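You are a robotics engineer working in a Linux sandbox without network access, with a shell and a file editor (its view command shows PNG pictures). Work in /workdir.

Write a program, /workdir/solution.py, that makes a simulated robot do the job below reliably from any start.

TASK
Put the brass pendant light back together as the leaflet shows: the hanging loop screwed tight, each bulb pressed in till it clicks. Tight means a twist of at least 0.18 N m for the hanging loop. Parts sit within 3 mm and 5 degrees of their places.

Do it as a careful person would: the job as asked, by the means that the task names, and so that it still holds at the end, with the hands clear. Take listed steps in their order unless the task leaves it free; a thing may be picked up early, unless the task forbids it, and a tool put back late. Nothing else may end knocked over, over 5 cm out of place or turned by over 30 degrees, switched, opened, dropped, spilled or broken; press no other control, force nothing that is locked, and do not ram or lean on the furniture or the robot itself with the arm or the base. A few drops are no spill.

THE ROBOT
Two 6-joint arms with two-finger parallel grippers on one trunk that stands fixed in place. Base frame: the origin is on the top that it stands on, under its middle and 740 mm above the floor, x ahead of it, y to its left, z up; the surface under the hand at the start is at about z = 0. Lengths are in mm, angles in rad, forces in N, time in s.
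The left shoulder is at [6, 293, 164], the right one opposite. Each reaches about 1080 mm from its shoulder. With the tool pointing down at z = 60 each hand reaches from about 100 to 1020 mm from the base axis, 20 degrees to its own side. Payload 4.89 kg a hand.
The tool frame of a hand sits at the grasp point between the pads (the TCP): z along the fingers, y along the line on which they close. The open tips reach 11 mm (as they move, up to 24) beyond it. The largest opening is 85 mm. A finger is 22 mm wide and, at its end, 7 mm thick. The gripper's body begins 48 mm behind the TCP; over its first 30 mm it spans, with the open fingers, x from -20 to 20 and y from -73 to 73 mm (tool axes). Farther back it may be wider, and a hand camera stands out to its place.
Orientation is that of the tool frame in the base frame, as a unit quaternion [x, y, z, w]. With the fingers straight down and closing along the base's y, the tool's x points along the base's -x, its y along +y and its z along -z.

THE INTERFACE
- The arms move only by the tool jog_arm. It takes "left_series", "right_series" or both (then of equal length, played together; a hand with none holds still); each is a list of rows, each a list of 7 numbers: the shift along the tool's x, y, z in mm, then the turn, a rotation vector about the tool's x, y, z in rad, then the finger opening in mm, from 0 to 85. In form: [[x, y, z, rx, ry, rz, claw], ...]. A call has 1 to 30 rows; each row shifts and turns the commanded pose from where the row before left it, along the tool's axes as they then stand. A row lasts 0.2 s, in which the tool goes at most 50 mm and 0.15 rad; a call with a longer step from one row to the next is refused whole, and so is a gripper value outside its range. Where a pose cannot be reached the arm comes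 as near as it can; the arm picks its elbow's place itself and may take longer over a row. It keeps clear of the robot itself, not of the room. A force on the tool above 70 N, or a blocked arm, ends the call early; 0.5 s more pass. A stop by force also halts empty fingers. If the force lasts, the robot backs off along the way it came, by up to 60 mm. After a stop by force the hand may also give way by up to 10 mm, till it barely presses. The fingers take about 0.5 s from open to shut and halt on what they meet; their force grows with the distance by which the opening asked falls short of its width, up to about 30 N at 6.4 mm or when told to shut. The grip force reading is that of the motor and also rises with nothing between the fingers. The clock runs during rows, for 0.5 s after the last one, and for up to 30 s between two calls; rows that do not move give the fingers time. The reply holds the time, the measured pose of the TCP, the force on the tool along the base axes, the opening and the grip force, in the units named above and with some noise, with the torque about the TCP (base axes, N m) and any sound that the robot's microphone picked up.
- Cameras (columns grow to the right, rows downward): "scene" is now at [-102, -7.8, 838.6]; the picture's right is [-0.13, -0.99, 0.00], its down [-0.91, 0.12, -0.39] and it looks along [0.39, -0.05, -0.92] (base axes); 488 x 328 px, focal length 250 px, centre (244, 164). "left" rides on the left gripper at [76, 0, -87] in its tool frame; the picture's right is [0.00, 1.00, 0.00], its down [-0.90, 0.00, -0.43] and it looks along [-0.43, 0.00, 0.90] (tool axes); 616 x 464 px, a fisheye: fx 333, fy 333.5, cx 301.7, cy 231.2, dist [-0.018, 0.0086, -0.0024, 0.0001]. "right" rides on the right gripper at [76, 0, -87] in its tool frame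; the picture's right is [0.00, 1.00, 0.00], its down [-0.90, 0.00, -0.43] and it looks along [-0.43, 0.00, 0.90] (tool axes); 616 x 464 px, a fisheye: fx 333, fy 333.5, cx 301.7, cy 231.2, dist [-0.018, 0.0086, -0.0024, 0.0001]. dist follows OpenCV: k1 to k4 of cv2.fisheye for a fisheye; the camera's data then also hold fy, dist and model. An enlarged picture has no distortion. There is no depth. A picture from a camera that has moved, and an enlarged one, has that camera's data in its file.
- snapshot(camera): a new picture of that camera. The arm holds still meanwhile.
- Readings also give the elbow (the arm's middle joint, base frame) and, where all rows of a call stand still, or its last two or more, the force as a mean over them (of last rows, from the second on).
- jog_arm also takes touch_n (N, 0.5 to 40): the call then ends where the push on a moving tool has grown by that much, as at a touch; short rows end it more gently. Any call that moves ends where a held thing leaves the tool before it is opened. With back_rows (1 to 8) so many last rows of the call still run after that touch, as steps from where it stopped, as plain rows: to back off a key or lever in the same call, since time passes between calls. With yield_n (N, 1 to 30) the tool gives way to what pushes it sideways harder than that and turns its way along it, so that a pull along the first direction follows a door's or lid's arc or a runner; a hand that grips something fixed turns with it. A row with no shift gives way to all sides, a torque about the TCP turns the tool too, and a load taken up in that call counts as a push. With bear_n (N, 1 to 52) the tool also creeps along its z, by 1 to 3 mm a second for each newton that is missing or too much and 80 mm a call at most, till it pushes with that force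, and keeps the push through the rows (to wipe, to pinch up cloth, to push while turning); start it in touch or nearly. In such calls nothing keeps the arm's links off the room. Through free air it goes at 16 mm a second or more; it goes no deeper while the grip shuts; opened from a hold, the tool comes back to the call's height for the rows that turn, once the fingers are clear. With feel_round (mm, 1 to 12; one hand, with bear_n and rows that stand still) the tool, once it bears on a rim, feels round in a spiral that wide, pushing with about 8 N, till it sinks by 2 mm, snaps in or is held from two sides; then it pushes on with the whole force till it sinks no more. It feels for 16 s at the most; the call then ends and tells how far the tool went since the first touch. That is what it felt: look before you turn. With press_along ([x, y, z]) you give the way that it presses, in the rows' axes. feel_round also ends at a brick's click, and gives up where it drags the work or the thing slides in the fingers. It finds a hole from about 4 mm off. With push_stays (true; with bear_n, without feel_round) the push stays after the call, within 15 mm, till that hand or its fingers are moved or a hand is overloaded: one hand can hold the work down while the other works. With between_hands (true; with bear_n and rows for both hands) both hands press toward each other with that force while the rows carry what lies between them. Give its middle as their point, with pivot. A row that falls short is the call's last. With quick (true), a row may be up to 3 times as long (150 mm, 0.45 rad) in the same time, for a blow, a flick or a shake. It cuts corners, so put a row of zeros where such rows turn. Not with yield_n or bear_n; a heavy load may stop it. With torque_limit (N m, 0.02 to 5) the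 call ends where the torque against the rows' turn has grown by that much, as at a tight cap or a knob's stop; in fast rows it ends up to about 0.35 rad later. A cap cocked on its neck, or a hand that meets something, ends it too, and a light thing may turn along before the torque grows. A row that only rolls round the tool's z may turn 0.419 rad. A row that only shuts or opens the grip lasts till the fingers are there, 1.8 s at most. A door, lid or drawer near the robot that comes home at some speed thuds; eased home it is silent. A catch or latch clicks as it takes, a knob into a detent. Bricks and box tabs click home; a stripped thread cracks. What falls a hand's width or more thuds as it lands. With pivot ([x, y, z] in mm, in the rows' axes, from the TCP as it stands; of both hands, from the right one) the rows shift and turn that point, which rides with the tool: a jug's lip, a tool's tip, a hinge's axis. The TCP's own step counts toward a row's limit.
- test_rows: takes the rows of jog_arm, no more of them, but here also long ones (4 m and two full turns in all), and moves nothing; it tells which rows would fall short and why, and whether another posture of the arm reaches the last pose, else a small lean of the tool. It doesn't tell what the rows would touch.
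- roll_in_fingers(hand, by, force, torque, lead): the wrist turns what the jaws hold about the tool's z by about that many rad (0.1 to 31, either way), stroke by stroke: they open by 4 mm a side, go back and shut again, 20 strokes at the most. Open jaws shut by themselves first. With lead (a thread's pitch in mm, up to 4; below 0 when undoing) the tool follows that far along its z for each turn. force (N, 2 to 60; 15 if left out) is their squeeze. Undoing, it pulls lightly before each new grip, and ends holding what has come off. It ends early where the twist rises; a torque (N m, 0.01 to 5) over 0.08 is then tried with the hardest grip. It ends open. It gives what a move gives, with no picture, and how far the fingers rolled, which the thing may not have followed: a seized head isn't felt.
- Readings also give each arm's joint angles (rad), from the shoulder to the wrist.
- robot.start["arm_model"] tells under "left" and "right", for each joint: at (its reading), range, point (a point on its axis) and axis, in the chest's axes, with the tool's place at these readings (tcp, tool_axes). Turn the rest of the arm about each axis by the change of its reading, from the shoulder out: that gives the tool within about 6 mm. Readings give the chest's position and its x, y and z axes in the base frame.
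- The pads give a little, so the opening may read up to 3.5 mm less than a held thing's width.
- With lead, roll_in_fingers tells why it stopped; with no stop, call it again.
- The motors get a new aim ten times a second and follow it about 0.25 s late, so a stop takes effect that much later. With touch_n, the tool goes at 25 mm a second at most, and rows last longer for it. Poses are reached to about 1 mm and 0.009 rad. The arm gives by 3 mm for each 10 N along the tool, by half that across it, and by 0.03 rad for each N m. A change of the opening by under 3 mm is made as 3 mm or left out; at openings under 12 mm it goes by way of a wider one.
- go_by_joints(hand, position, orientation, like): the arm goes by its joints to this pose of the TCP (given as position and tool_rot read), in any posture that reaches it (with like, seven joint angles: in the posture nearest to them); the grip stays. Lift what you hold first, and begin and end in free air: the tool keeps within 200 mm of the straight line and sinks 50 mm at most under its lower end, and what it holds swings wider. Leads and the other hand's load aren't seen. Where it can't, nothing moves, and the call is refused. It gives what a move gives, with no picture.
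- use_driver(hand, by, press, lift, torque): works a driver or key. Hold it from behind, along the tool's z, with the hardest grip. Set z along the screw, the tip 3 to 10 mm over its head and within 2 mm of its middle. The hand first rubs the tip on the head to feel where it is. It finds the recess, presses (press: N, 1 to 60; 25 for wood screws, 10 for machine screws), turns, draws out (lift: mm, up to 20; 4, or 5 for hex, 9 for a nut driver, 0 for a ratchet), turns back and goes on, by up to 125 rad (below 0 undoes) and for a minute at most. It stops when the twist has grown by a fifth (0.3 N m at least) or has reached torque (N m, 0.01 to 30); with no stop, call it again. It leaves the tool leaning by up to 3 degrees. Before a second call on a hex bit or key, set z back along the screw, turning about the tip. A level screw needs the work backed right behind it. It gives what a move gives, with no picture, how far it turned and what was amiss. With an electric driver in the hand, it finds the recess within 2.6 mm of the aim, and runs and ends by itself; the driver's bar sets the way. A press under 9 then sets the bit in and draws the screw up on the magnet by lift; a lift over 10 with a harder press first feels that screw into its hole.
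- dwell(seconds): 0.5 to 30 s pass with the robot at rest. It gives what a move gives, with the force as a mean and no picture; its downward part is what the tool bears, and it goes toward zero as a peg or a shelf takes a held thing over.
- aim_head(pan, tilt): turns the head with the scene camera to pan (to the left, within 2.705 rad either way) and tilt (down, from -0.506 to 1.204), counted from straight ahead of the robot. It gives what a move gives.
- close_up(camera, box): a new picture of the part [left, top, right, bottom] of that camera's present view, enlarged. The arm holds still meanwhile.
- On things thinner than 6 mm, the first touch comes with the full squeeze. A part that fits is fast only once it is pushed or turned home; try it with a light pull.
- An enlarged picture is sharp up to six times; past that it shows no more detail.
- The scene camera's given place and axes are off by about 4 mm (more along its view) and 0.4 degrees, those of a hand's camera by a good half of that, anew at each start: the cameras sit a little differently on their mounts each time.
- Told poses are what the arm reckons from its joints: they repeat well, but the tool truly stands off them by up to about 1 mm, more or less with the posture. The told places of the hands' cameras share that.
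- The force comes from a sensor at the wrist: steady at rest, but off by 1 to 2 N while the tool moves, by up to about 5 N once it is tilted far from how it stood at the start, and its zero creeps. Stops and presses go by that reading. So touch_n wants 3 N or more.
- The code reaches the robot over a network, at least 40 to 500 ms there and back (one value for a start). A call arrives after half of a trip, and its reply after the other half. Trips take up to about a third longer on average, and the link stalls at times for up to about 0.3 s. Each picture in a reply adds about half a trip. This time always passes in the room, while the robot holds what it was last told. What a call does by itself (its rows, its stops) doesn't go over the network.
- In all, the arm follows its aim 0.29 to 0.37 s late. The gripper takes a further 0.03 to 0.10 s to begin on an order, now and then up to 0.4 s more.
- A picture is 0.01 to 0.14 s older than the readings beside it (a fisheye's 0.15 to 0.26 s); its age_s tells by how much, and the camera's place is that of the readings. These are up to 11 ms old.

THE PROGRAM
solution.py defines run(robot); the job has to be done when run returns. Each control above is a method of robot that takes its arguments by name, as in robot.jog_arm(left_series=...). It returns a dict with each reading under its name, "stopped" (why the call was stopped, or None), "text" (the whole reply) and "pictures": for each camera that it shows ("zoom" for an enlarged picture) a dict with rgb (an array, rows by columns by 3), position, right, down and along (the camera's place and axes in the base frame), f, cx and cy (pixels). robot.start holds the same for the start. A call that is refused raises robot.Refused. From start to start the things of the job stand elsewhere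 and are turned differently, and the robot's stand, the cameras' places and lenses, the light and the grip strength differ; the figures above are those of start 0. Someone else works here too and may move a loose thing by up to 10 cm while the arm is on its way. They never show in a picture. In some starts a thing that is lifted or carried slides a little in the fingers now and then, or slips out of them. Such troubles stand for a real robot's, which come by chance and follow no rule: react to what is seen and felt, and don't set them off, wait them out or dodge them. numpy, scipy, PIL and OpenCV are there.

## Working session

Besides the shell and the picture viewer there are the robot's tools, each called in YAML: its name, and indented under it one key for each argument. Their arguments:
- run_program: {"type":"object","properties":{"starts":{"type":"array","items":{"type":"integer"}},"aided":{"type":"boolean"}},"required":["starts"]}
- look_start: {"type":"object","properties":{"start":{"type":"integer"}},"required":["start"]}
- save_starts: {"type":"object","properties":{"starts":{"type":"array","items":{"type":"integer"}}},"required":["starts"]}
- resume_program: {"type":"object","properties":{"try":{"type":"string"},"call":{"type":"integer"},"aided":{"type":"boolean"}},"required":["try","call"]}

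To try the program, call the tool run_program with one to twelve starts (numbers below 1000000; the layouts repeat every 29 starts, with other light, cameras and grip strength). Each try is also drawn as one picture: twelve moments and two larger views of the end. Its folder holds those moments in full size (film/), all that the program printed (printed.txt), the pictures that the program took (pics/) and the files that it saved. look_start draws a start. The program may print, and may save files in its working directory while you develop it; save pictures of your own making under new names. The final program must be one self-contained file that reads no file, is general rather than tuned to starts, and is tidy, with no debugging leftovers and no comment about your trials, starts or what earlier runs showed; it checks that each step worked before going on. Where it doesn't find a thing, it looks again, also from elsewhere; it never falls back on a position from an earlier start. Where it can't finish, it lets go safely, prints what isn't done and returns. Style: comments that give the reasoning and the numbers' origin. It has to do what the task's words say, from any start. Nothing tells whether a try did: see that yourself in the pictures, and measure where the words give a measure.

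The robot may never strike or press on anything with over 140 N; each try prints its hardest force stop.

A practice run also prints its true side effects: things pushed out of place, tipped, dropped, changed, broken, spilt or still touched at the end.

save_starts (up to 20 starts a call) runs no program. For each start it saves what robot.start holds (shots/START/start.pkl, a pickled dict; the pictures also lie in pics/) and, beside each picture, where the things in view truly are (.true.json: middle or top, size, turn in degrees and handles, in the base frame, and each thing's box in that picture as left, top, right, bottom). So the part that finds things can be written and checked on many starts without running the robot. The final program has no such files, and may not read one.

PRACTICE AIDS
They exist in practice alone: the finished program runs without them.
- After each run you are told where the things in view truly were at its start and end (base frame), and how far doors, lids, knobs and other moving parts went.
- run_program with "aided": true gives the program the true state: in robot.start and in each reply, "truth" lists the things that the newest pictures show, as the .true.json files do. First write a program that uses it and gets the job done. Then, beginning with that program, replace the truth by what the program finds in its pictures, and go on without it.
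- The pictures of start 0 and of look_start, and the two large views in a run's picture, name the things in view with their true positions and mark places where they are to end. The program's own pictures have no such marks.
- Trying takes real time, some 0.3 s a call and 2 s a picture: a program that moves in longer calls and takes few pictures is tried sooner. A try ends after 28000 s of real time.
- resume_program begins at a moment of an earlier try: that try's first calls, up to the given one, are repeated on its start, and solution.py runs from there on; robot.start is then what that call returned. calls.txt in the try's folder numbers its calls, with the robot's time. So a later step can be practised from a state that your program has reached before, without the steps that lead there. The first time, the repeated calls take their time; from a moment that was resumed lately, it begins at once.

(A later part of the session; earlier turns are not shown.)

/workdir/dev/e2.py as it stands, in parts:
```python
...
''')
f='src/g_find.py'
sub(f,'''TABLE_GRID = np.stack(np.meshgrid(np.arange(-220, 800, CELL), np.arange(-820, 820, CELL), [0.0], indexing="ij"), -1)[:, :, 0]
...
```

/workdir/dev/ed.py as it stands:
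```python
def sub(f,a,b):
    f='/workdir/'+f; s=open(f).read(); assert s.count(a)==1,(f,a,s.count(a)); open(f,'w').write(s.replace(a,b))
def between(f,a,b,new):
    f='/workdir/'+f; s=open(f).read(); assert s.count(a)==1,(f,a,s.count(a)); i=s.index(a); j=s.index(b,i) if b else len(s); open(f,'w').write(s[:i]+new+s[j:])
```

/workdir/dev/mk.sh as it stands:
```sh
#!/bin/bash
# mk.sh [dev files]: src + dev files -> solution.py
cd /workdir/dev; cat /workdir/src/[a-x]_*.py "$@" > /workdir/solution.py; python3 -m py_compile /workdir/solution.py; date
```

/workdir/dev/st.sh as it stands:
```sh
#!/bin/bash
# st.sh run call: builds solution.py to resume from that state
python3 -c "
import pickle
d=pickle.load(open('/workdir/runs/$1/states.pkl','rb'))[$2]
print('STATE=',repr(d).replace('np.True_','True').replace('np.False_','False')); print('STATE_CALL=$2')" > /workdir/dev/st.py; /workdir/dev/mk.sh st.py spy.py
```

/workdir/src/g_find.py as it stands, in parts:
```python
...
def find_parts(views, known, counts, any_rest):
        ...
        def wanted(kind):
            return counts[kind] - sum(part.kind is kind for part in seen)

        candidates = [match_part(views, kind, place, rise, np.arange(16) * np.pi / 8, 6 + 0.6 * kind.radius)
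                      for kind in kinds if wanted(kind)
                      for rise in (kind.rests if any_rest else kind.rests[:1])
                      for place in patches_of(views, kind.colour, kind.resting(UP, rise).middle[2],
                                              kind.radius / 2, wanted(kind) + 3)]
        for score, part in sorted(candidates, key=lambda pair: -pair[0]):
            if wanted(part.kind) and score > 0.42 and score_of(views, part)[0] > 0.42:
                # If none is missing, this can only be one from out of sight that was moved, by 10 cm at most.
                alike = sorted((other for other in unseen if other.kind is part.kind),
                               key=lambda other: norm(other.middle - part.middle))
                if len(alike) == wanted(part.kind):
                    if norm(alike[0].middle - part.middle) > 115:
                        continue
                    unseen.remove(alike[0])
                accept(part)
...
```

View /workdir/runs/037_start138/film.png

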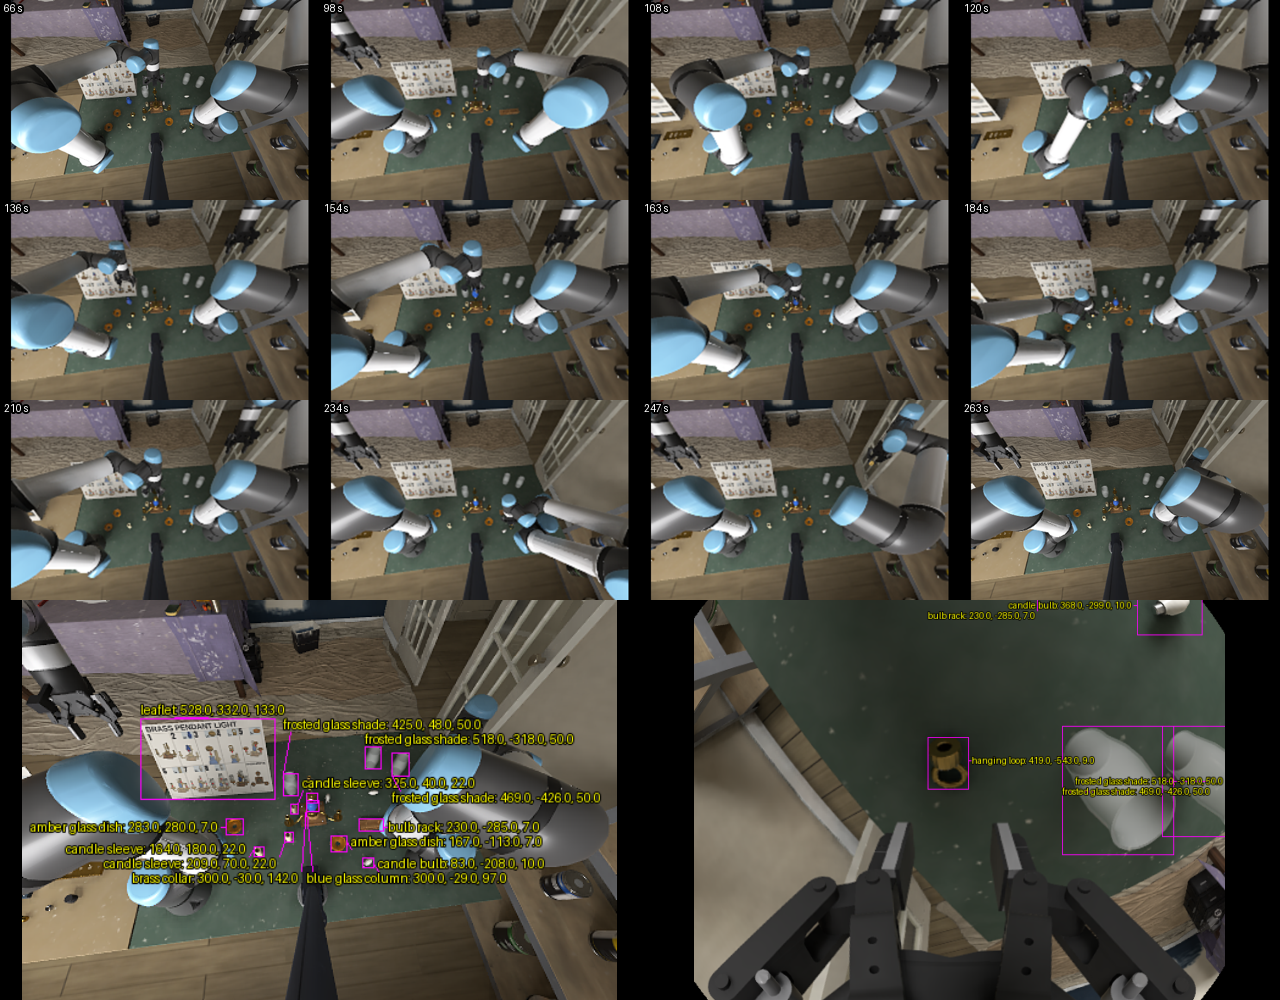

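```bash
cd /workdir; sed -n '/^ 342 .*STEP/,$p' runs/033_start144/log.txt | cut -c1-220 | head -24; grep -n "" runs/033_start144/calls.txt | sed -n '340,346p' | cut -c1-160; cd dev; ./st.sh 033_start144 342
```

```text
 342  824.0 STEP shade
 342  824.0   plan shade at [ 268.  -333.8   49.9] right fit lean 0 tilt 0 w 58 gap 6.8 merit 22.7 (1s)
 346  837.0    rest shade [ 268.2 -333.4   49.9] moved [0.2 0.4 0. ] yaw 0 (0) share 0.48 reach 7 
 346  837.0    rest shade [ 268.4 -333.8   49.9] moved [ 0.4 -0.   0. ] yaw 180 (0) share 0.27 reach 7 
 349  845.1       jog_ r {'touch_n': 5.0} at [ 268.7 -333.9   68.1] F [ 0.6  0.1 -0.2] w 72.0 |  []
 350  845.1    rest shade [ 268.  -333.6   49.9] moved [-0.2 -0.2  0. ] yaw 0 (0) share 0.44 reach 4 
 351  847.4   gripped w 57.5 (57.7) gap 6.8
 352  850.0       jog_ r {'touch_n': 12.0} at [ 268.  -333.6   93.2] F [ 1.   0.2 -0.7] w 52.4 |  []
 353  851.6 TROUBLE in step : the frosted glass shade slipped out of the fingers
 353  851.6 RECOVER
 353  851.6 SURVEY
 355  854.6       jog_ r {} at [ 399.7 -500.1  410.8] F [-0.3 -0.9 -0.8] w 85.3 |  ['heard: thud, thud']
 400  910.0    no travel right [ 150. -620.  410.]
 400  910.0   lamp [301.1  70.3   0. ] -0.001 missing ['shade'] rack [ 156.8 -151.6    0. ] leaflet [465.2 413.2   0. ] (9s) ['shade[538. -21.]']
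 405  924.1    seat shade [ 0.   0.  -2.8] share 0.12 
 408  935.1    seat shade [ 0.   0.  -7.3] share 0.17 
 411  945.4    seat shade [ 0.   0.  -6.4] share 0.30 
 411  945.4 STEP shade
 411  945.4 PRESS_HOME
 414  962.0       jog_ l {'touch_n': 5.0} at [248.9 -21.  132.2] F [ 0.8  1.5 -0.5] w 72.0 |  []
 417  967.1 TROUBLE in reach : the fingers did not get hold of the frosted glass shade
 417  967.1 RECOVER
 417  967.1 SURVEY
 462 1023.9    no travel right [ 150. -620.  410.]
340:340 821.8 s jog_arm
341:341 824.0 s jog_arm
342:342 824.3 s close_up
343:343 832.0 s test_rows
344:344 837.0 s jog_arm
345:345 837.1 s snapshot
346:346 837.8 s close_up
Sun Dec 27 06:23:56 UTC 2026
```

resume_program:
  try: "033_start144"
  call: 342

```text
start 144: the program ran to its end; ended at 947 s after 49 calls; force stops 0; side effects: none; picture: runs/038_start144/film.png
truly, at the start (base frame, mm): amber glass dish middle [168.0, 9.0, 7.0], turned 118.0 degrees; candle sleeve middle [488.0, 112.0, 22.0], turned 133.0 degrees; frosted glass shade middle [267.0, -334.0, 50.0], turned 98.0 degrees; amber glass dish middle [328.0, 220.0, 7.0], turned -25.0 degrees; candle sleeve middle [293.0, 393.0, 22.0], turned -134.0 degrees; frosted glass shade middle [477.0, -76.0, 50.0], turned -104.0 degrees; amber glass dish middle [232.0, 202.0, 7.0], turned -57.0 degrees; candle sleeve middle [286.0, -18.0, 22.0], turned 122.0 degrees; frosted glass shade middle [412.0, -361.0, 50.0], turned 132.0 degrees; blue glass column middle [378.0, -29.0, 35.0], turned 157.0 degrees; brass collar middle [198.0, 345.0, 10.0], turned 97.0 degrees; candle bulb middle [97.0, -114.0, 10.0], turned -9.0 degrees; candle bulb middle [351.0, -280.0, 10.0], turned 98.0 degrees; candle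 bulb middle [518.0, -195.0, 10.0], turned -17.0 degrees; hanging loop middle [301.0, -120.0, 9.0], turned -13.0 degrees; leaflet middle [561.0, 420.0, 133.0], turned -86.0 degrees
truly, at the end (base frame, mm): amber glass dish middle [248.0, -21.0, 73.0], turned 133.0 degrees; candle sleeve middle [405.0, 70.0, 93.0], turned 118.0 degrees; frosted glass shade middle [248.0, -21.0, 121.0], turned 95.0 degrees; amber glass dish middle [248.0, 161.0, 73.0], turned -40.0 degrees; candle sleeve middle [248.0, 161.0, 93.0], turned 135.0 degrees; frosted glass shade middle [405.0, 70.0, 121.0], turned -103.0 degrees; amber glass dish middle [406.0, 70.0, 73.0], turned -132.0 degrees; candle sleeve middle [248.0, -21.0, 93.0], turned 107.0 degrees; frosted glass shade middle [248.0, 160.0, 121.0], turned -153.0 degrees; blue glass column middle [300.0, 70.0, 97.0], turned 171.0 degrees; brass collar middle [301.0, 70.0, 142.0], turned 114.0 degrees; candle bulb middle [405.0, 70.0, 131.0], turned -151.0 degrees; candle bulb middle [247.0, -21.0, 131.0], turned -10.0 degrees; candle bulb middle [248.0, 161.0, 131.0], turned 42.0 degrees; hanging loop middle [300.0, 70.0, 176.0], turned 48.0 degrees; leaflet middle [561.0, 420.0, 133.0], turned -86.0 degrees
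Trying again: no blue glass column was found.
Trying again: no brass collar was found.
Trying again: no hanging loop was found.
Trying again: no amber glass dish was found.
Trying again: no candle sleeve was found.
Trying again: no candle bulb was found.
Trying again: the frosted glass shade has to be taken in another way.
The pendant light is together again.
```

```bash
cd /workdir; grep -v "no .* was found\|STEP [cldb]\|STEP sl" runs/038_start144/log.txt | cut -c1-200 | head -40
```

```text
 342    0.0 STEP shade
 342    0.0   plan shade at [ 268.  -333.8   49.9] right fit lean 0 tilt 0 w 58 gap 6.8 merit 22.7 (1s)
 346  831.0    rest shade [ 268.4 -333.3   49.9] moved [0.4 0.5 0. ] yaw 0 (0) share 0.52 reach 7 
 346  831.0    rest shade [ 268.6 -333.7   49.9] moved [0.6 0.  0. ] yaw 180 (0) share 0.25 reach 7 
 349  840.0       jog_ r {'touch_n': 5.0} at [ 268.3 -333.6   68.9] F [ 0.3 -0.3 -0.6] w 72.0 |  []
 350  840.0    rest shade [ 268.  -333.5   49.9] moved [-0.4 -0.2  0. ] yaw 0 (0) share 0.42 reach 4 
 351  842.1   gripped w 57.5 (57.7) gap 6.8
 352  844.8       jog_ r {'touch_n': 12.0} at [ 268.4 -333.2   93.1] F [ 1.1 -0.2 -1.1] w 51.9 |  []
 357  852.0    held shade moved [ 0.2  0.  -1.7] lean 0.0 (0.0) share 0.53 
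 358  854.6   lined up peg 2 yaw 45 gap 22.4 miss [-0.   0.3]
 359  861.4       jog_ r {'touch_n': 12.0} at [248.9 -20.6 163.3] F [-0.2 -0.6  4.1] w 51.9 |  []
 360  862.6       jog_ r {'touch_n': 12.0} at [249.  -20.4 163.3] F [-1.4 -1.6 12.7] w 51.9 |  []
 360  862.6   lowered to [ 0.8  0.1 -0.5]
 364  867.4    seat shade [0.  0.  1.1] share 0.54 
 364  867.4 STEP shade
 364  867.4   plan shade at [538.4 -20.8  49.9] right SHIFT lean -150 tilt 30 w 58 gap 6.3 merit 12.4 (36s)
 368  901.1    rest shade [537.8 -21.5  49.9] moved [-0.6 -0.7  0. ] yaw 0 (0) share 0.25 reach 7 
 368  901.1    rest shade [537.3 -21.1  49.9] moved [-1.1 -0.3  0. ] yaw 180 (0) share 0.55 reach 7 
 368  901.1 TROUBLE in step : the frosted glass shade has to be taken in another way
 368  901.1 RECOVER
 368  901.1 STEP shade
 368  901.1   plan shade at [537.3 -21.1  49.9] right fit lean -0 tilt 0 w 58 gap 6.8 merit 20.0 (1s)
 372  906.5    rest shade [537.2 -21.3  49.9] moved [-0.  -0.2  0. ] yaw 180 (0) share 0.51 reach 7 
 372  906.5    rest shade [537.6 -21.5  49.9] moved [ 0.4 -0.4  0. ] yaw -0 (0) share 0.27 reach 7 
 375  915.4       jog_ r {'touch_n': 5.0} at [536.6 -21.3  68. ] F [ 0.9  0.1 -0.2] w 72.4 |  []
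 376  915.4    rest shade [537.  -21.4  49.9] moved [-0.2 -0.1  0. ] yaw 180 (0) share 0.53 reach 4 
 377  917.7   gripped w 58.0 (57.7) gap 6.8
 378  919.7       jog_ r {'touch_n': 12.0} at [537.  -21.5  92.4] F [ 0.7 -0.2 -1.5] w 58.0 |  []
 382  925.0    held shade moved [-0.1  0.  -0.1] lean -0.1 (0.0) share 0.57 
 383  927.4   lined up peg 0 yaw 45 gap 22.5 miss [0.1 0.3]
 384  934.2       jog_ r {'touch_n': 12.0} at [406.3  69.8 139.4] F [-0.9 -1.2  6.5] w 58.0 |  []
 385  935.4       jog_ r {'touch_n': 12.0} at [406.3  70.  139.4] F [-2.6 -3.  15.7] w 58.0 |  []
 385  935.4   lowered to [0.5 0.3 0.7]
 389  940.2    seat shade [0.  0.  1.4] share 0.61 
 391  947.1 FINAL []
 391  947.1 END cpu 56
```

```bash
cd /workdir/dev; python3 - <<'E'
from ed import *
sub('src/g_find.py','''        for score, part in sorted(candidates, key=lambda pair: -pair[0]):
''','''        # From afar a part looks much the same upside down, which is the rarer case.
        for score, part in sorted(candidates, key=lambda pair: 0.05 * (pair[1].rise < -1) - pair[0]):
''')
E
(python3 p1.py $(seq 0 2 28) > /tmp/pa 2>&1 &) ; (python3 p1.py $(seq 1 2 27) > /tmp/pb 2>&1 &); cat ../src/e_arm.py; sed -n '1,163p;193,290p' ../src/d_kin.py
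```

```text
class Arm:
    """One arm: turns poses into rows, and keeps track of the commanded pose that rows start from."""

    def __init__(self, robot, hand, readings):
        self.robot, self.hand, self.readings = robot, hand, readings
        self.position, self.axes = self.measured
        self.opening = float(np.clip(self.read("width"), 0, 85))
        self.sounds = []

    def read(self, name):
        return np.array(self.readings[f"{self.hand}_{name}"], float)

    @property
    def measured(self):
        return self.read("position"), Rotation.from_quat(self.read("tool_rot")).as_matrix()

    @property
    def joints(self):
        return np.delete(self.read("joint angles"), 2)

    def line(self, position, axes=None, step=ROW_SHIFT, start=None):
        """Poses, one for each row, straight to this pose from `start` or the commanded pose."""
        first, first_axes = start or (self.position, self.axes)
        rotation = np.zeros(3) if axes is None else turn_between(first_axes, axes)
        count = int(np.ceil(max(norm(position - first) / step, norm(rotation) / ROW_TURN, 1e-6)))
        return [(first + (position - first) * share, first_axes @ turn(rotation * share))
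                for share in np.arange(1, count + 1) / count]

    def through(self, places, axes=None, step=ROW_SHIFT):
        """Poses, one for each row, from place to place."""
        poses = self.stay()
        for place in places:
            poses += self.line(place, axes, step, poses[-1])
        return poses[1:]

    def along(self, joints, goal):
        """Poses, one for each row, through rows of joint angles; the last two make way for the exact pose `goal`."""
        poses = self.stay() + list(zip(*arm_chain(self.hand, joints)[:2]))[:-2] + [goal] * 2
        return [pose for before, after in zip(poses, poses[1:]) for pose in self.line(*after, step=49.5, start=before)]

    def stay(self, rows=1):
        return [(self.position, self.axes)] * rows

    def rows(self, poses, openings):
        before = self.stay() + list(poses[:-1])
        return [[*map(float, axes.T @ (pose[0] - position)), *map(float, turn_between(axes, pose[1])), float(opening)]
                for (position, axes), pose, opening in zip(before, poses, openings)]

    def first_short(self, *stretches):
        """Asks the robot whether it would follow these lists of poses, thinned out to the 30 rows of one call.

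        Returns the first pose that it would not reach, or None.
        """
        stretches = [poses for poses in stretches if len(poses)]
        poses = [poses[i] for poses in stretches
                 for i in np.unique(np.linspace(len(poses) - 1, 0, 30 // len(stretches)).round().astype(int))]
        try:
            reply = self.robot.test_rows(**{f"{self.hand}_series": self.rows(poses, [self.opening] * len(poses))})
        except self.robot.Refused:
            return poses[0]
        row = re.search(r"fall short\D*(\d+)", reply["text"])
        return row and poses[int(row[1]) - 1]

    def call(self, control, **arguments):
        """Runs one of the robot's controls and notes its readings and sounds."""
        try:
            reply = getattr(self.robot, control)(**arguments)
        except self.robot.Refused as refusal:
            raise Trouble(f"the robot refused a move: {refusal}") from refusal
        self.readings.update(reply)
        self.sounds += re.findall(r"heard: (.*)", reply["text"])
        return reply

    def has_clicked(self):
        return any("snap" in sound or "click" in sound for sound in self.sounds)

    def play(self, poses, opening=None, **options):
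        """Runs one row for each pose. Returns why the robot stopped early, or None.

        opening: one value for all rows or one for each. Raises Trouble if a pose was out of reach.
        """
        openings = np.broadcast_to(self.opening if opening is None else opening, len(poses))
        for first in range(0, len(poses), 30):
            some = slice(first, first + 30)
            reply = self.call("jog_arm", **{f"{self.hand}_series": self.rows(poses[some], openings[some])}, **options)
            self.position, self.axes = poses[some][-1]
            self.opening = float(openings[some][-1])
            if reply["stopped"] or "bear_n" in options or "out of reach" in reply["text"]:
                self.position, self.axes = self.measured
            if reply["stopped"]:
                return reply["stopped"]
            if "out of reach" in reply["text"]:
                raise Trouble(f"the {self.hand} hand cannot reach a pose")
        return None

    def glide(self, poses, opening=None):
        """A move through free air, where any stop is trouble."""
        stopped = self.play(poses, opening)
        if stopped:
            raise Trouble(f"the {self.hand} hand was {stopped}")
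        # Rounded readings let the reckoned command drift. The arm itself rests within 0.5 mm and
        # 0.009 rad of the command, so only a part of the difference is taken over.
        position, axes = self.measured
        self.position = self.position + 0.5 * (position - self.position)
        self.axes = self.axes @ turn(0.15 * turn_between(self.axes, axes))

    def grip(self, opening):
        """Moves the fingers and gives them the time to get there."""
        self.play(self.stay(3), opening)
        return float(self.read("width"))

    def back_along(self, poses):
        """Goes back to the first of these poses, from whichever of them it has come to."""
        reached = int(np.argmin([norm(position - self.position) for position, _ in poses]))
        self.play(self.through([position for position, _ in poses[:reached + 1:3][::-1]], poses[0][1]))


# ----------------------------------------------------------------------------------------------
# The arms. Link lengths and joint ranges are those of robot.start["arm_model"]; its third joint
# is fixed and left out. Link thicknesses and the gripper's shape were measured in pictures.
# ----------------------------------------------------------------------------------------------

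SIDE = {"left": 1, "right": -1}
OTHER = {"left": "right", "right": "left"}
SHOULDER = {hand: vec(60, 420 * side, 164) for hand, side in SIDE.items()}
UPPER_ARM, FOREARM, WRIST_OFFSET, WRIST_LINK, HAND_LENGTH = 425.0, 392.0, 134.0, 100.0, 242.0
# The ranges less a little. The elbow and the middle wrist joint also stay off their stretched
# positions, where a small step of the tool needs a large one of the joints.
JOINT_LOW = vec(-2.92, -1.60, 0.30, -1.10, 0.30, -3.00)
JOINT_HIGH = vec(2.92, 1.90, 2.82, 4.70, 2.84, 3.00)


def arm_chain(hand, joints):
    """For rows of joint angles: the TCP, the tool's axes and the links as (end, end, radius)."""
    side, q = SIDE[hand], np.atleast_2d(joints).T[..., None]
    ahead = np.cos(q[0]) * vec(1, 0, 0) - side * np.sin(q[0]) * vec(0, 1, 0)
    across = -side * np.cross(UP, ahead)

    def ray(angle):
        return np.sin(angle) * ahead + np.cos(angle) * UP

    shoulder = SHOULDER[hand] + 0 * ahead
    elbow = shoulder + UPPER_ARM * ray(q[1])
    first = elbow + FOREARM * ray(q[1] + q[2]) + 7 * across
    second = first + (WRIST_OFFSET - 7) * across
    pitch = q[1] + q[2] - q[3] + np.pi / 2
    link = ray(pitch)
    third = second + WRIST_LINK * link
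    z = ray(pitch + np.pi / 2) * np.sin(q[4]) + across * np.cos(q[4])
    x = -link * np.cos(q[5]) + side * np.cross(z, link) * np.sin(q[5])
    links = [(shoulder - 130 * UP, shoulder + 10 * UP, 64), (shoulder + 38 * across, shoulder + 152 * across, 61),
             (shoulder + 138 * across, elbow + 138 * across, 52), (elbow + 10 * across, elbow + 150 * across, 60),
             (elbow + 7 * across, first, 42), (first - 20 * across, second, 41),
             (second - 15 * link, third, 41), (third - 15 * z, third + 110 * z, 40)]
    return third + HAND_LENGTH * z, np.stack([x, np.cross(z, x), z], -1), links


def tool_pose(hand, joints):
    position, axes, _ = arm_chain(hand, joints)
    return position[0], axes[0]


def solve_joints(hand, positions, axes):
    """Joint angles for rows of tool poses, elbow up as at the start; NaN where there are none."""
    side, positions = SIDE[hand], np.atleast_2d(positions)
    axes = np.broadcast_to(axes, (len(positions), 3, 3))
    x, z = axes[..., 0], axes[..., 2]
    wrist = positions - HAND_LENGTH * z - SHOULDER[hand]
    with np.errstate(invalid="ignore"):
        bearing = np.arctan2(wrist[:, 1], wrist[:, 0]) + side * np.arcsin(WRIST_OFFSET / norm(wrist[:, :2]))
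        ahead = np.stack([np.cos(bearing), np.sin(bearing), 0 * bearing], 1)
        across = -side * np.cross(UP, ahead)
        bend = np.arccos(np.clip((z * across).sum(1), -1, 1))
        pitch = np.arctan2(-z[:, 2], (z * ahead).sum(1))
        link = np.sin(pitch)[:, None] * ahead + np.cos(pitch)[:, None] * UP
        wrist = wrist - WRIST_LINK * link
        out, up = (wrist * ahead).sum(1), wrist[:, 2]
        elbow = np.arccos((out ** 2 + up ** 2 - UPPER_ARM ** 2 - FOREARM ** 2) / (2 * UPPER_ARM * FOREARM))
        lift = np.arctan2(out, up) - np.arctan2(FOREARM * np.sin(elbow), UPPER_ARM + FOREARM * np.cos(elbow))
        roll = np.arctan2(side * (np.cross(link, x) * z).sum(1), -(link * x).sum(1))
        joints = np.stack([-side * bearing, lift, elbow, lift + elbow - pitch + np.pi / 2, bend, roll], 1)
        middle = (JOINT_LOW + JOINT_HIGH) / 2
        joints = (joints - middle + np.pi) % (2 * np.pi) - np.pi + middle
        joints[~((joints >= JOINT_LOW) & (joints <= JOINT_HIGH)).all(1)] = np.nan
    return joints


def solve_poses(hand, poses):
    """The same for a list of (position, axes)."""
    return solve_joints(hand, *map(np.array, zip(*poses)))


def fingertip(opening):
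    """How far the tips reach past the TCP: they swing on 57 mm links, 11 mm when open, 24 when shut."""
    return np.sqrt(57.15 ** 2 - (opening / 2 - 5.1) ** 2) - 32.8


def hand_balls(opening):
    """The gripper with its camera as balls (x, y, z, radius) in the tool's axes."""
    half, tip = opening / 2, fingertip(opening)
    finger = [(x, half + 3.4, tip - z, 3.5) for x in (-7.7, -2.6, 2.6, 7.7) for z in np.linspace(3.5, 38, 7)]
    finger += [(x, half + 9.6, tip - z, 3.8) for x in (-4, 4) for z in np.linspace(10, 40, 6)]
    joint, knuckle = vec(half + 7, tip - 44), vec(half + 25, tip - 50)
    for start, end, reach in ((joint, knuckle, 7), (joint, vec(12, -77), 12),
                              (knuckle, vec(55 + 0.13 * opening, -62 - 0.27 * opening), 10)):
        finger += [(x, *point, 8) for x in (-reach, 0, reach) for point in np.linspace(start, end, 4)]
    body = [(0, y, -63, 15) for y in (-14, 0, 14)] + [(0, y, -85, 20) for y in (-44, -22, 0, 22, 44)]
    body += [(*(27 * heading(a))[:2], -113, 13) for a in np.arange(8) * np.pi / 4]
    body += [(-42, 0, -95, 19), (-42, 0, -110, 19), (52, 0, -116, 9), (82, 0, -99, 24)]
    return np.vstack([finger, np.array(finger) * vec(1, -1, 1, 1), body])


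# ----------------------------------------------------------------------------------------------
# What the arms must keep clear of
# ----------------------------------------------------------------------------------------------

ROBOT_MARGIN = 22.0  # kept from the other arm; the robot itself refuses poses at about 15 mm
SELF_MARGIN = 30.0   # kept from the own base and upper arm; the robot refuses poses at 10 to 35 mm
LINK_MARGIN = 10.0   # the links are known less well than the hand, so they keep this much more
FOREARM_END = 66.0   # the corners of its housing reach so far from the first wrist joint
MAST = [(vec(0, 0, 100), vec(-180, 0, 850), 24), (vec(-150, 0, 850), vec(-110, 0, 850), 70)] \
    + [(vec(-115, y, 95), vec(60, y, 95), 14) for y in (-19, 0, 19)]
ROBOT_FEET = [Placed([Solid((0, 0), (0, radius), (top, radius), (top, 0))], place * (1, 1, 0))
              for place, radius, top in ((0 * UP, 53, 90), (SHOULDER["left"], 77, 35), (SHOULDER["right"], 77, 35))]
HAND_CAPSULES = [(vec(0, -50, -5), vec(0, 50, -5), 30), (vec(0, -55, -60), vec(0, 55, -60), 35),
                 (vec(-40, 0, -100), vec(82, 0, -100), 26)]  # the idle hand, roughly, in its tool's axes
ROOM_REACH = 780.0   # shelves and other benches begin some 850 mm to either side of the lamp


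def robot_balls(joints, openings):
    """The whole robot as balls (x, y, z, radius), from each hand's joint angles and opening."""
    capsules, balls = MAST + [(0 * UP, 80 * UP, 53)], []
    for hand in SIDE:
        position, axes, links = arm_chain(hand, joints[hand])
        capsules = capsules + [(start[0], end[0], radius) for start, end, radius in links]
        balls += [[*(position[0] + axes[0] @ ball[:3]), ball[3]] for ball in hand_balls(openings[hand])[:-1]]
        balls += [[*(SHOULDER[hand] * (1, 1, 0) + 60 * out + 17 * UP), 20] for out in CIRCLE]
    balls += [[*point, radius] for start, end, radius in capsules
              for point in np.linspace(start, end, int(2 * norm(end - start) / radius) + 2)]
    return np.array(balls)


class Obstacles:
    """The room as one arm meets it, with the other arm at rest. Each of the `things` tells its distance from points."""

    def __init__(self, hand, other_joints, things, middle=0.0):
        self.hand, self.things, self.middle = hand, list(things) + ROBOT_FEET, middle
        position, axes, links = arm_chain(OTHER[hand], other_joints)
        self.other_arm = [(start[0], end[0], radius) for start, end, radius in links]
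        self.other_arm += [(position[0] + axes[0] @ start, position[0] + axes[0] @ end, radius)
                           for start, end, radius in HAND_CAPSULES]

    def to_things(self, points):
        """Distance from points to the things on the table and to the camera mast."""
        nearest = to_capsules(points, MAST)
        low = points[:, 2] < LEAFLET_TOP + Solid.MARGIN
        near = points[low]
        found = np.min([thing.distance(near) for thing in self.things], 0)
        nearest[low] = np.minimum(nearest[low], np.where(found < Solid.MARGIN - 1, found, np.inf))
        return nearest

    def arm_balls(self, joints, opening, load):
        """For rows of joint angles: the middles of balls that fill the arm, their radii, and the links.

        Also tells how many of the balls, from the first on, make up the hand, and the hand with the wrist.
        """
        position, axes, links = arm_chain(self.hand, joints)
        balls = hand_balls(opening) if load is None else np.vstack([hand_balls(opening), load])
        points, radii = [position[:, None] + np.einsum("nij,mj->nmi", axes, balls[:, :3])], [balls[:, 3]]
        for start, end, radius in links[:0:-1] + [(links[4][1], links[4][1], FOREARM_END)]:
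            shares = np.linspace(0, 1, int(norm(end[0] - start[0]) / 36) + 2)[:, None]
            points.append(start[:, None] + shares * (end - start)[:, None])
            radii.append(np.full(len(shares), float(radius)))
        return np.concatenate(points, 1), np.concatenate(radii), links, len(balls), sum(map(len, radii[:4]))

    def lowest(self, joints, opening, load=None):
        """For rows of joint angles: the height of the lowest point of the hand, its load and the wrist."""
        points, radii, _, _, in_wrist = self.arm_balls(joints, opening, load)
        return (points[..., 2] - radii)[:, :in_wrist].min(1)

# ----------------------------------------------------------------------------------------------
# Paths
# ----------------------------------------------------------------------------------------------

ROW_SHIFT, ROW_TURN = 48.0, 0.145  # just under the limits of a row
TRAVEL_HEIGHT = 115.0              # above the tallest loose part, wherever someone may have put it
TRAVEL_GAP = 15.0


def rows_needed(hand, start, end):
    """How many rows a straight move in joint angles takes."""
    position, axes, _ = arm_chain(hand, np.linspace(start, end, 9))
    shifts = norm(np.diff(position, axis=0))
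    turns = np.arccos(np.clip((np.einsum("nij,nij->n", axes[1:], axes[:-1]) - 1) / 2, -1, 1))
    return max(1, int(np.ceil(8.3 * max(shifts.max() / ROW_SHIFT, turns.max() / ROW_TURN))))


def shifted(hand, joints, shifts):
    """Joint angles for the same tool axes at each of the shifts from the pose of `joints`."""
    position, axes = tool_pose(hand, joints)
    found = solve_joints(hand, position + np.atleast_2d(shifts), axes)
    with np.errstate(invalid="ignore"):
        found[abs(found - joints).max(1) > 1.5] = np.nan  # a joint would have to go the other way round
    return found


def find_paths(obstacles, start, goal, opening, load=None):
    """Yields the corner points, in joint angles, of free paths high over the loose parts.

    The first goes straight if it can. The next rise at both ends, higher and higher;
    the last go by way of one more point, drawn at random.
    """
    hand, gaps = obstacles.hand, obstacles.clearance([start, goal], opening, load)
    if gaps[1] < 0:
        return
    ends, heights = arm_chain(hand, [start, goal])[0], obstacles.lowest([start, goal], opening, load)

    def free(first, second):
        joints = np.linspace(first, second, 3 * rows_needed(hand, first, second) + 1)
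        for some in (joints[2::5], joints):
            if len(some):
                # Close to an end the path need only be as free and as high as that end itself.
                away = norm(arm_chain(hand, some)[0][:, None] - ends)
                gap = np.maximum(gaps + away / 6, np.minimum(gaps + away / 2, 0)).min(1) - 1.5
                height = (heights + away / 3).min(1) - 1.5
                if (obstacles.lowest(some, opening, load) < np.minimum(height, TRAVEL_HEIGHT)).any() \
                        or (obstacles.clearance(some, opening, load) < np.minimum(gap, TRAVEL_GAP)).any():
                    return False
        return True

    def raised(joints, level):
        """The steps straight up to this level, as far as they are free."""
        rise = level - tool_pose(hand, joints)[0][2]
        steps = [joints]
        if rise > 5:
            for step in shifted(hand, joints, np.outer(np.linspace(0, rise, int(rise / 47) + 2)[1:], UP)):
                if np.isnan(step).any() or not free(steps[-1], step):
                    break
                steps.append(step)
        return steps

    if free(start, goal):
        yield [start, goal]
    options, yielded = [], -np.inf
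    for level in np.arange(ends[:, 2].min() + 45, max(ends[:, 2].max() + 60, 480), 45):
        options.append((raised(start, level), raised(goal, level)[::-1]))
        if level > yielded + 150 and free(options[-1][0][-1], options[-1][1][0]):
            yielded = level
            yield options[-1][0] + options[-1][1]
    random = np.random.default_rng(0)
    for spread in (0.3, 0.3, 0.6, 0.6, 0.6, 1.0, 1.0, 1.0):
        up, down = options[random.integers(len(options))]
        between = up[-1] + random.uniform(0, 1, (60, 6)) * (down[0] - up[-1]) + random.normal(0, spread, (60, 6))
        between = np.clip(between, JOINT_LOW, JOINT_HIGH)
        between = between[obstacles.clearance(between, opening, load) > TRAVEL_GAP]
        for point in sorted(between, key=lambda q: rows_needed(hand, up[-1], q) + rows_needed(hand, q, down[0])):
            if free(up[-1], point) and free(point, down[0]):
                yield up + [point] + down
                break


def pace(obstacles, corners, opening, load=None):
    """Joint angles for each row of a path.

    The arm lags some 0.3 s and so cuts corners: it waits a row at each, and goes at half speed near things.
    """
    rows = []
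    for first, second in zip(corners, corners[1:]):
        halves = np.linspace(first, second, 2 * rows_needed(obstacles.hand, first, second) + 1)[1:]
        keep = obstacles.clearance(halves, opening, load) < 2 * TRAVEL_GAP
        keep[1::2] = True
        rows += [*halves[keep], second]
    return np.array(rows)
```

```bash
sleep 570; cat /tmp/pa /tmp/pb | cut -c1-260
```

```text
0 [bulb>bulb r w19 t30 g6.9 by107] 56s
2 38s
4 [column>bulb l w19 t30 g6.5 by192] [column>bulb r w19 t17 g6.5 by294] 52s
6 [bulb>bulb r w19 t28 g6.3 by400] 51s
8 27s
10 [column>PUSH loop r [-39. -22.] z42 t15 g2.5 b7] 79s
12 [column>shade l w58 t0 g6.8 by174] 38s
14 [column>bulb l w19 t23 g6.9 by192] [column>loop l w26 t33 g5.6 by278] 54s
16 [column>shade l w58 t0 g4.7 by166] [column>bulb r w47 t15 g2.9 by319] 34s
18 [column>shade r w58 t0 g4.6 by220] 33s
20 [column>bulb l w19 t23 g2.6 by319] 44s
22 [column>PUSH bulb l [45.  0.] z26 t44 g3.0 b12] [loop>loop r w26 t18 g5.4 by405] 65s
1 [column>loop r w26 t40 g6.9 by263] 46s
3 [column>shade l w58 t0 g4.8 by125] 39s
5 39s
7 [column>bulb r w19 t15 g5.0 by305] 55s
9 38s
11 [column>bulb r w19 t34 g4.3 by301] 29s
13 [column>sleeve l w24 t30 g3.5 by307] [column>bulb r w19 t11 g5.0 by361] [loop>loop l w26 t23 g6.9 by480] 66s
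15 [column>shade l w58 t0 g4.7 by125] [column>dish r w6 t0 g2.5 by353] [column>bulb r w19 t30 g6.9 by323] [bulb>bulb r w47 t53 g6.9 by180] 65s
17 28s
19 [column>sleeve l w24 t0 g5.0 by262] [column>bulb r w19 t19 g6.3 by325] 37s
21 [column>bulb r w19 t17 g3.1 by352] 41s
23 27s
25 26s
```

```bash
sleep 100; tail -n 3 /tmp/pa /tmp/pb | cut -c1-200; pgrep -f p1.py; cd /workdir/dev; ./mk.sh spy.py; awk 'length>120{print FILENAME": "FNR}' ../src/*.py; cp -r ../src /tmp/src_bak9
```

```text
==> /tmp/pa <==
22 [column>PUSH bulb l [45.  0.] z26 t44 g3.0 b12] [loop>loop r w26 t18 g5.4 by405] 65s
24 55s
26 [column>bulb r w19 t11 g4.0 by297] 54s

==> /tmp/pb <==
23 27s
25 26s
27 [column>bulb l w19 t0 g6.9 by119] 49s
10028
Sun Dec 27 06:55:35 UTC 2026
```

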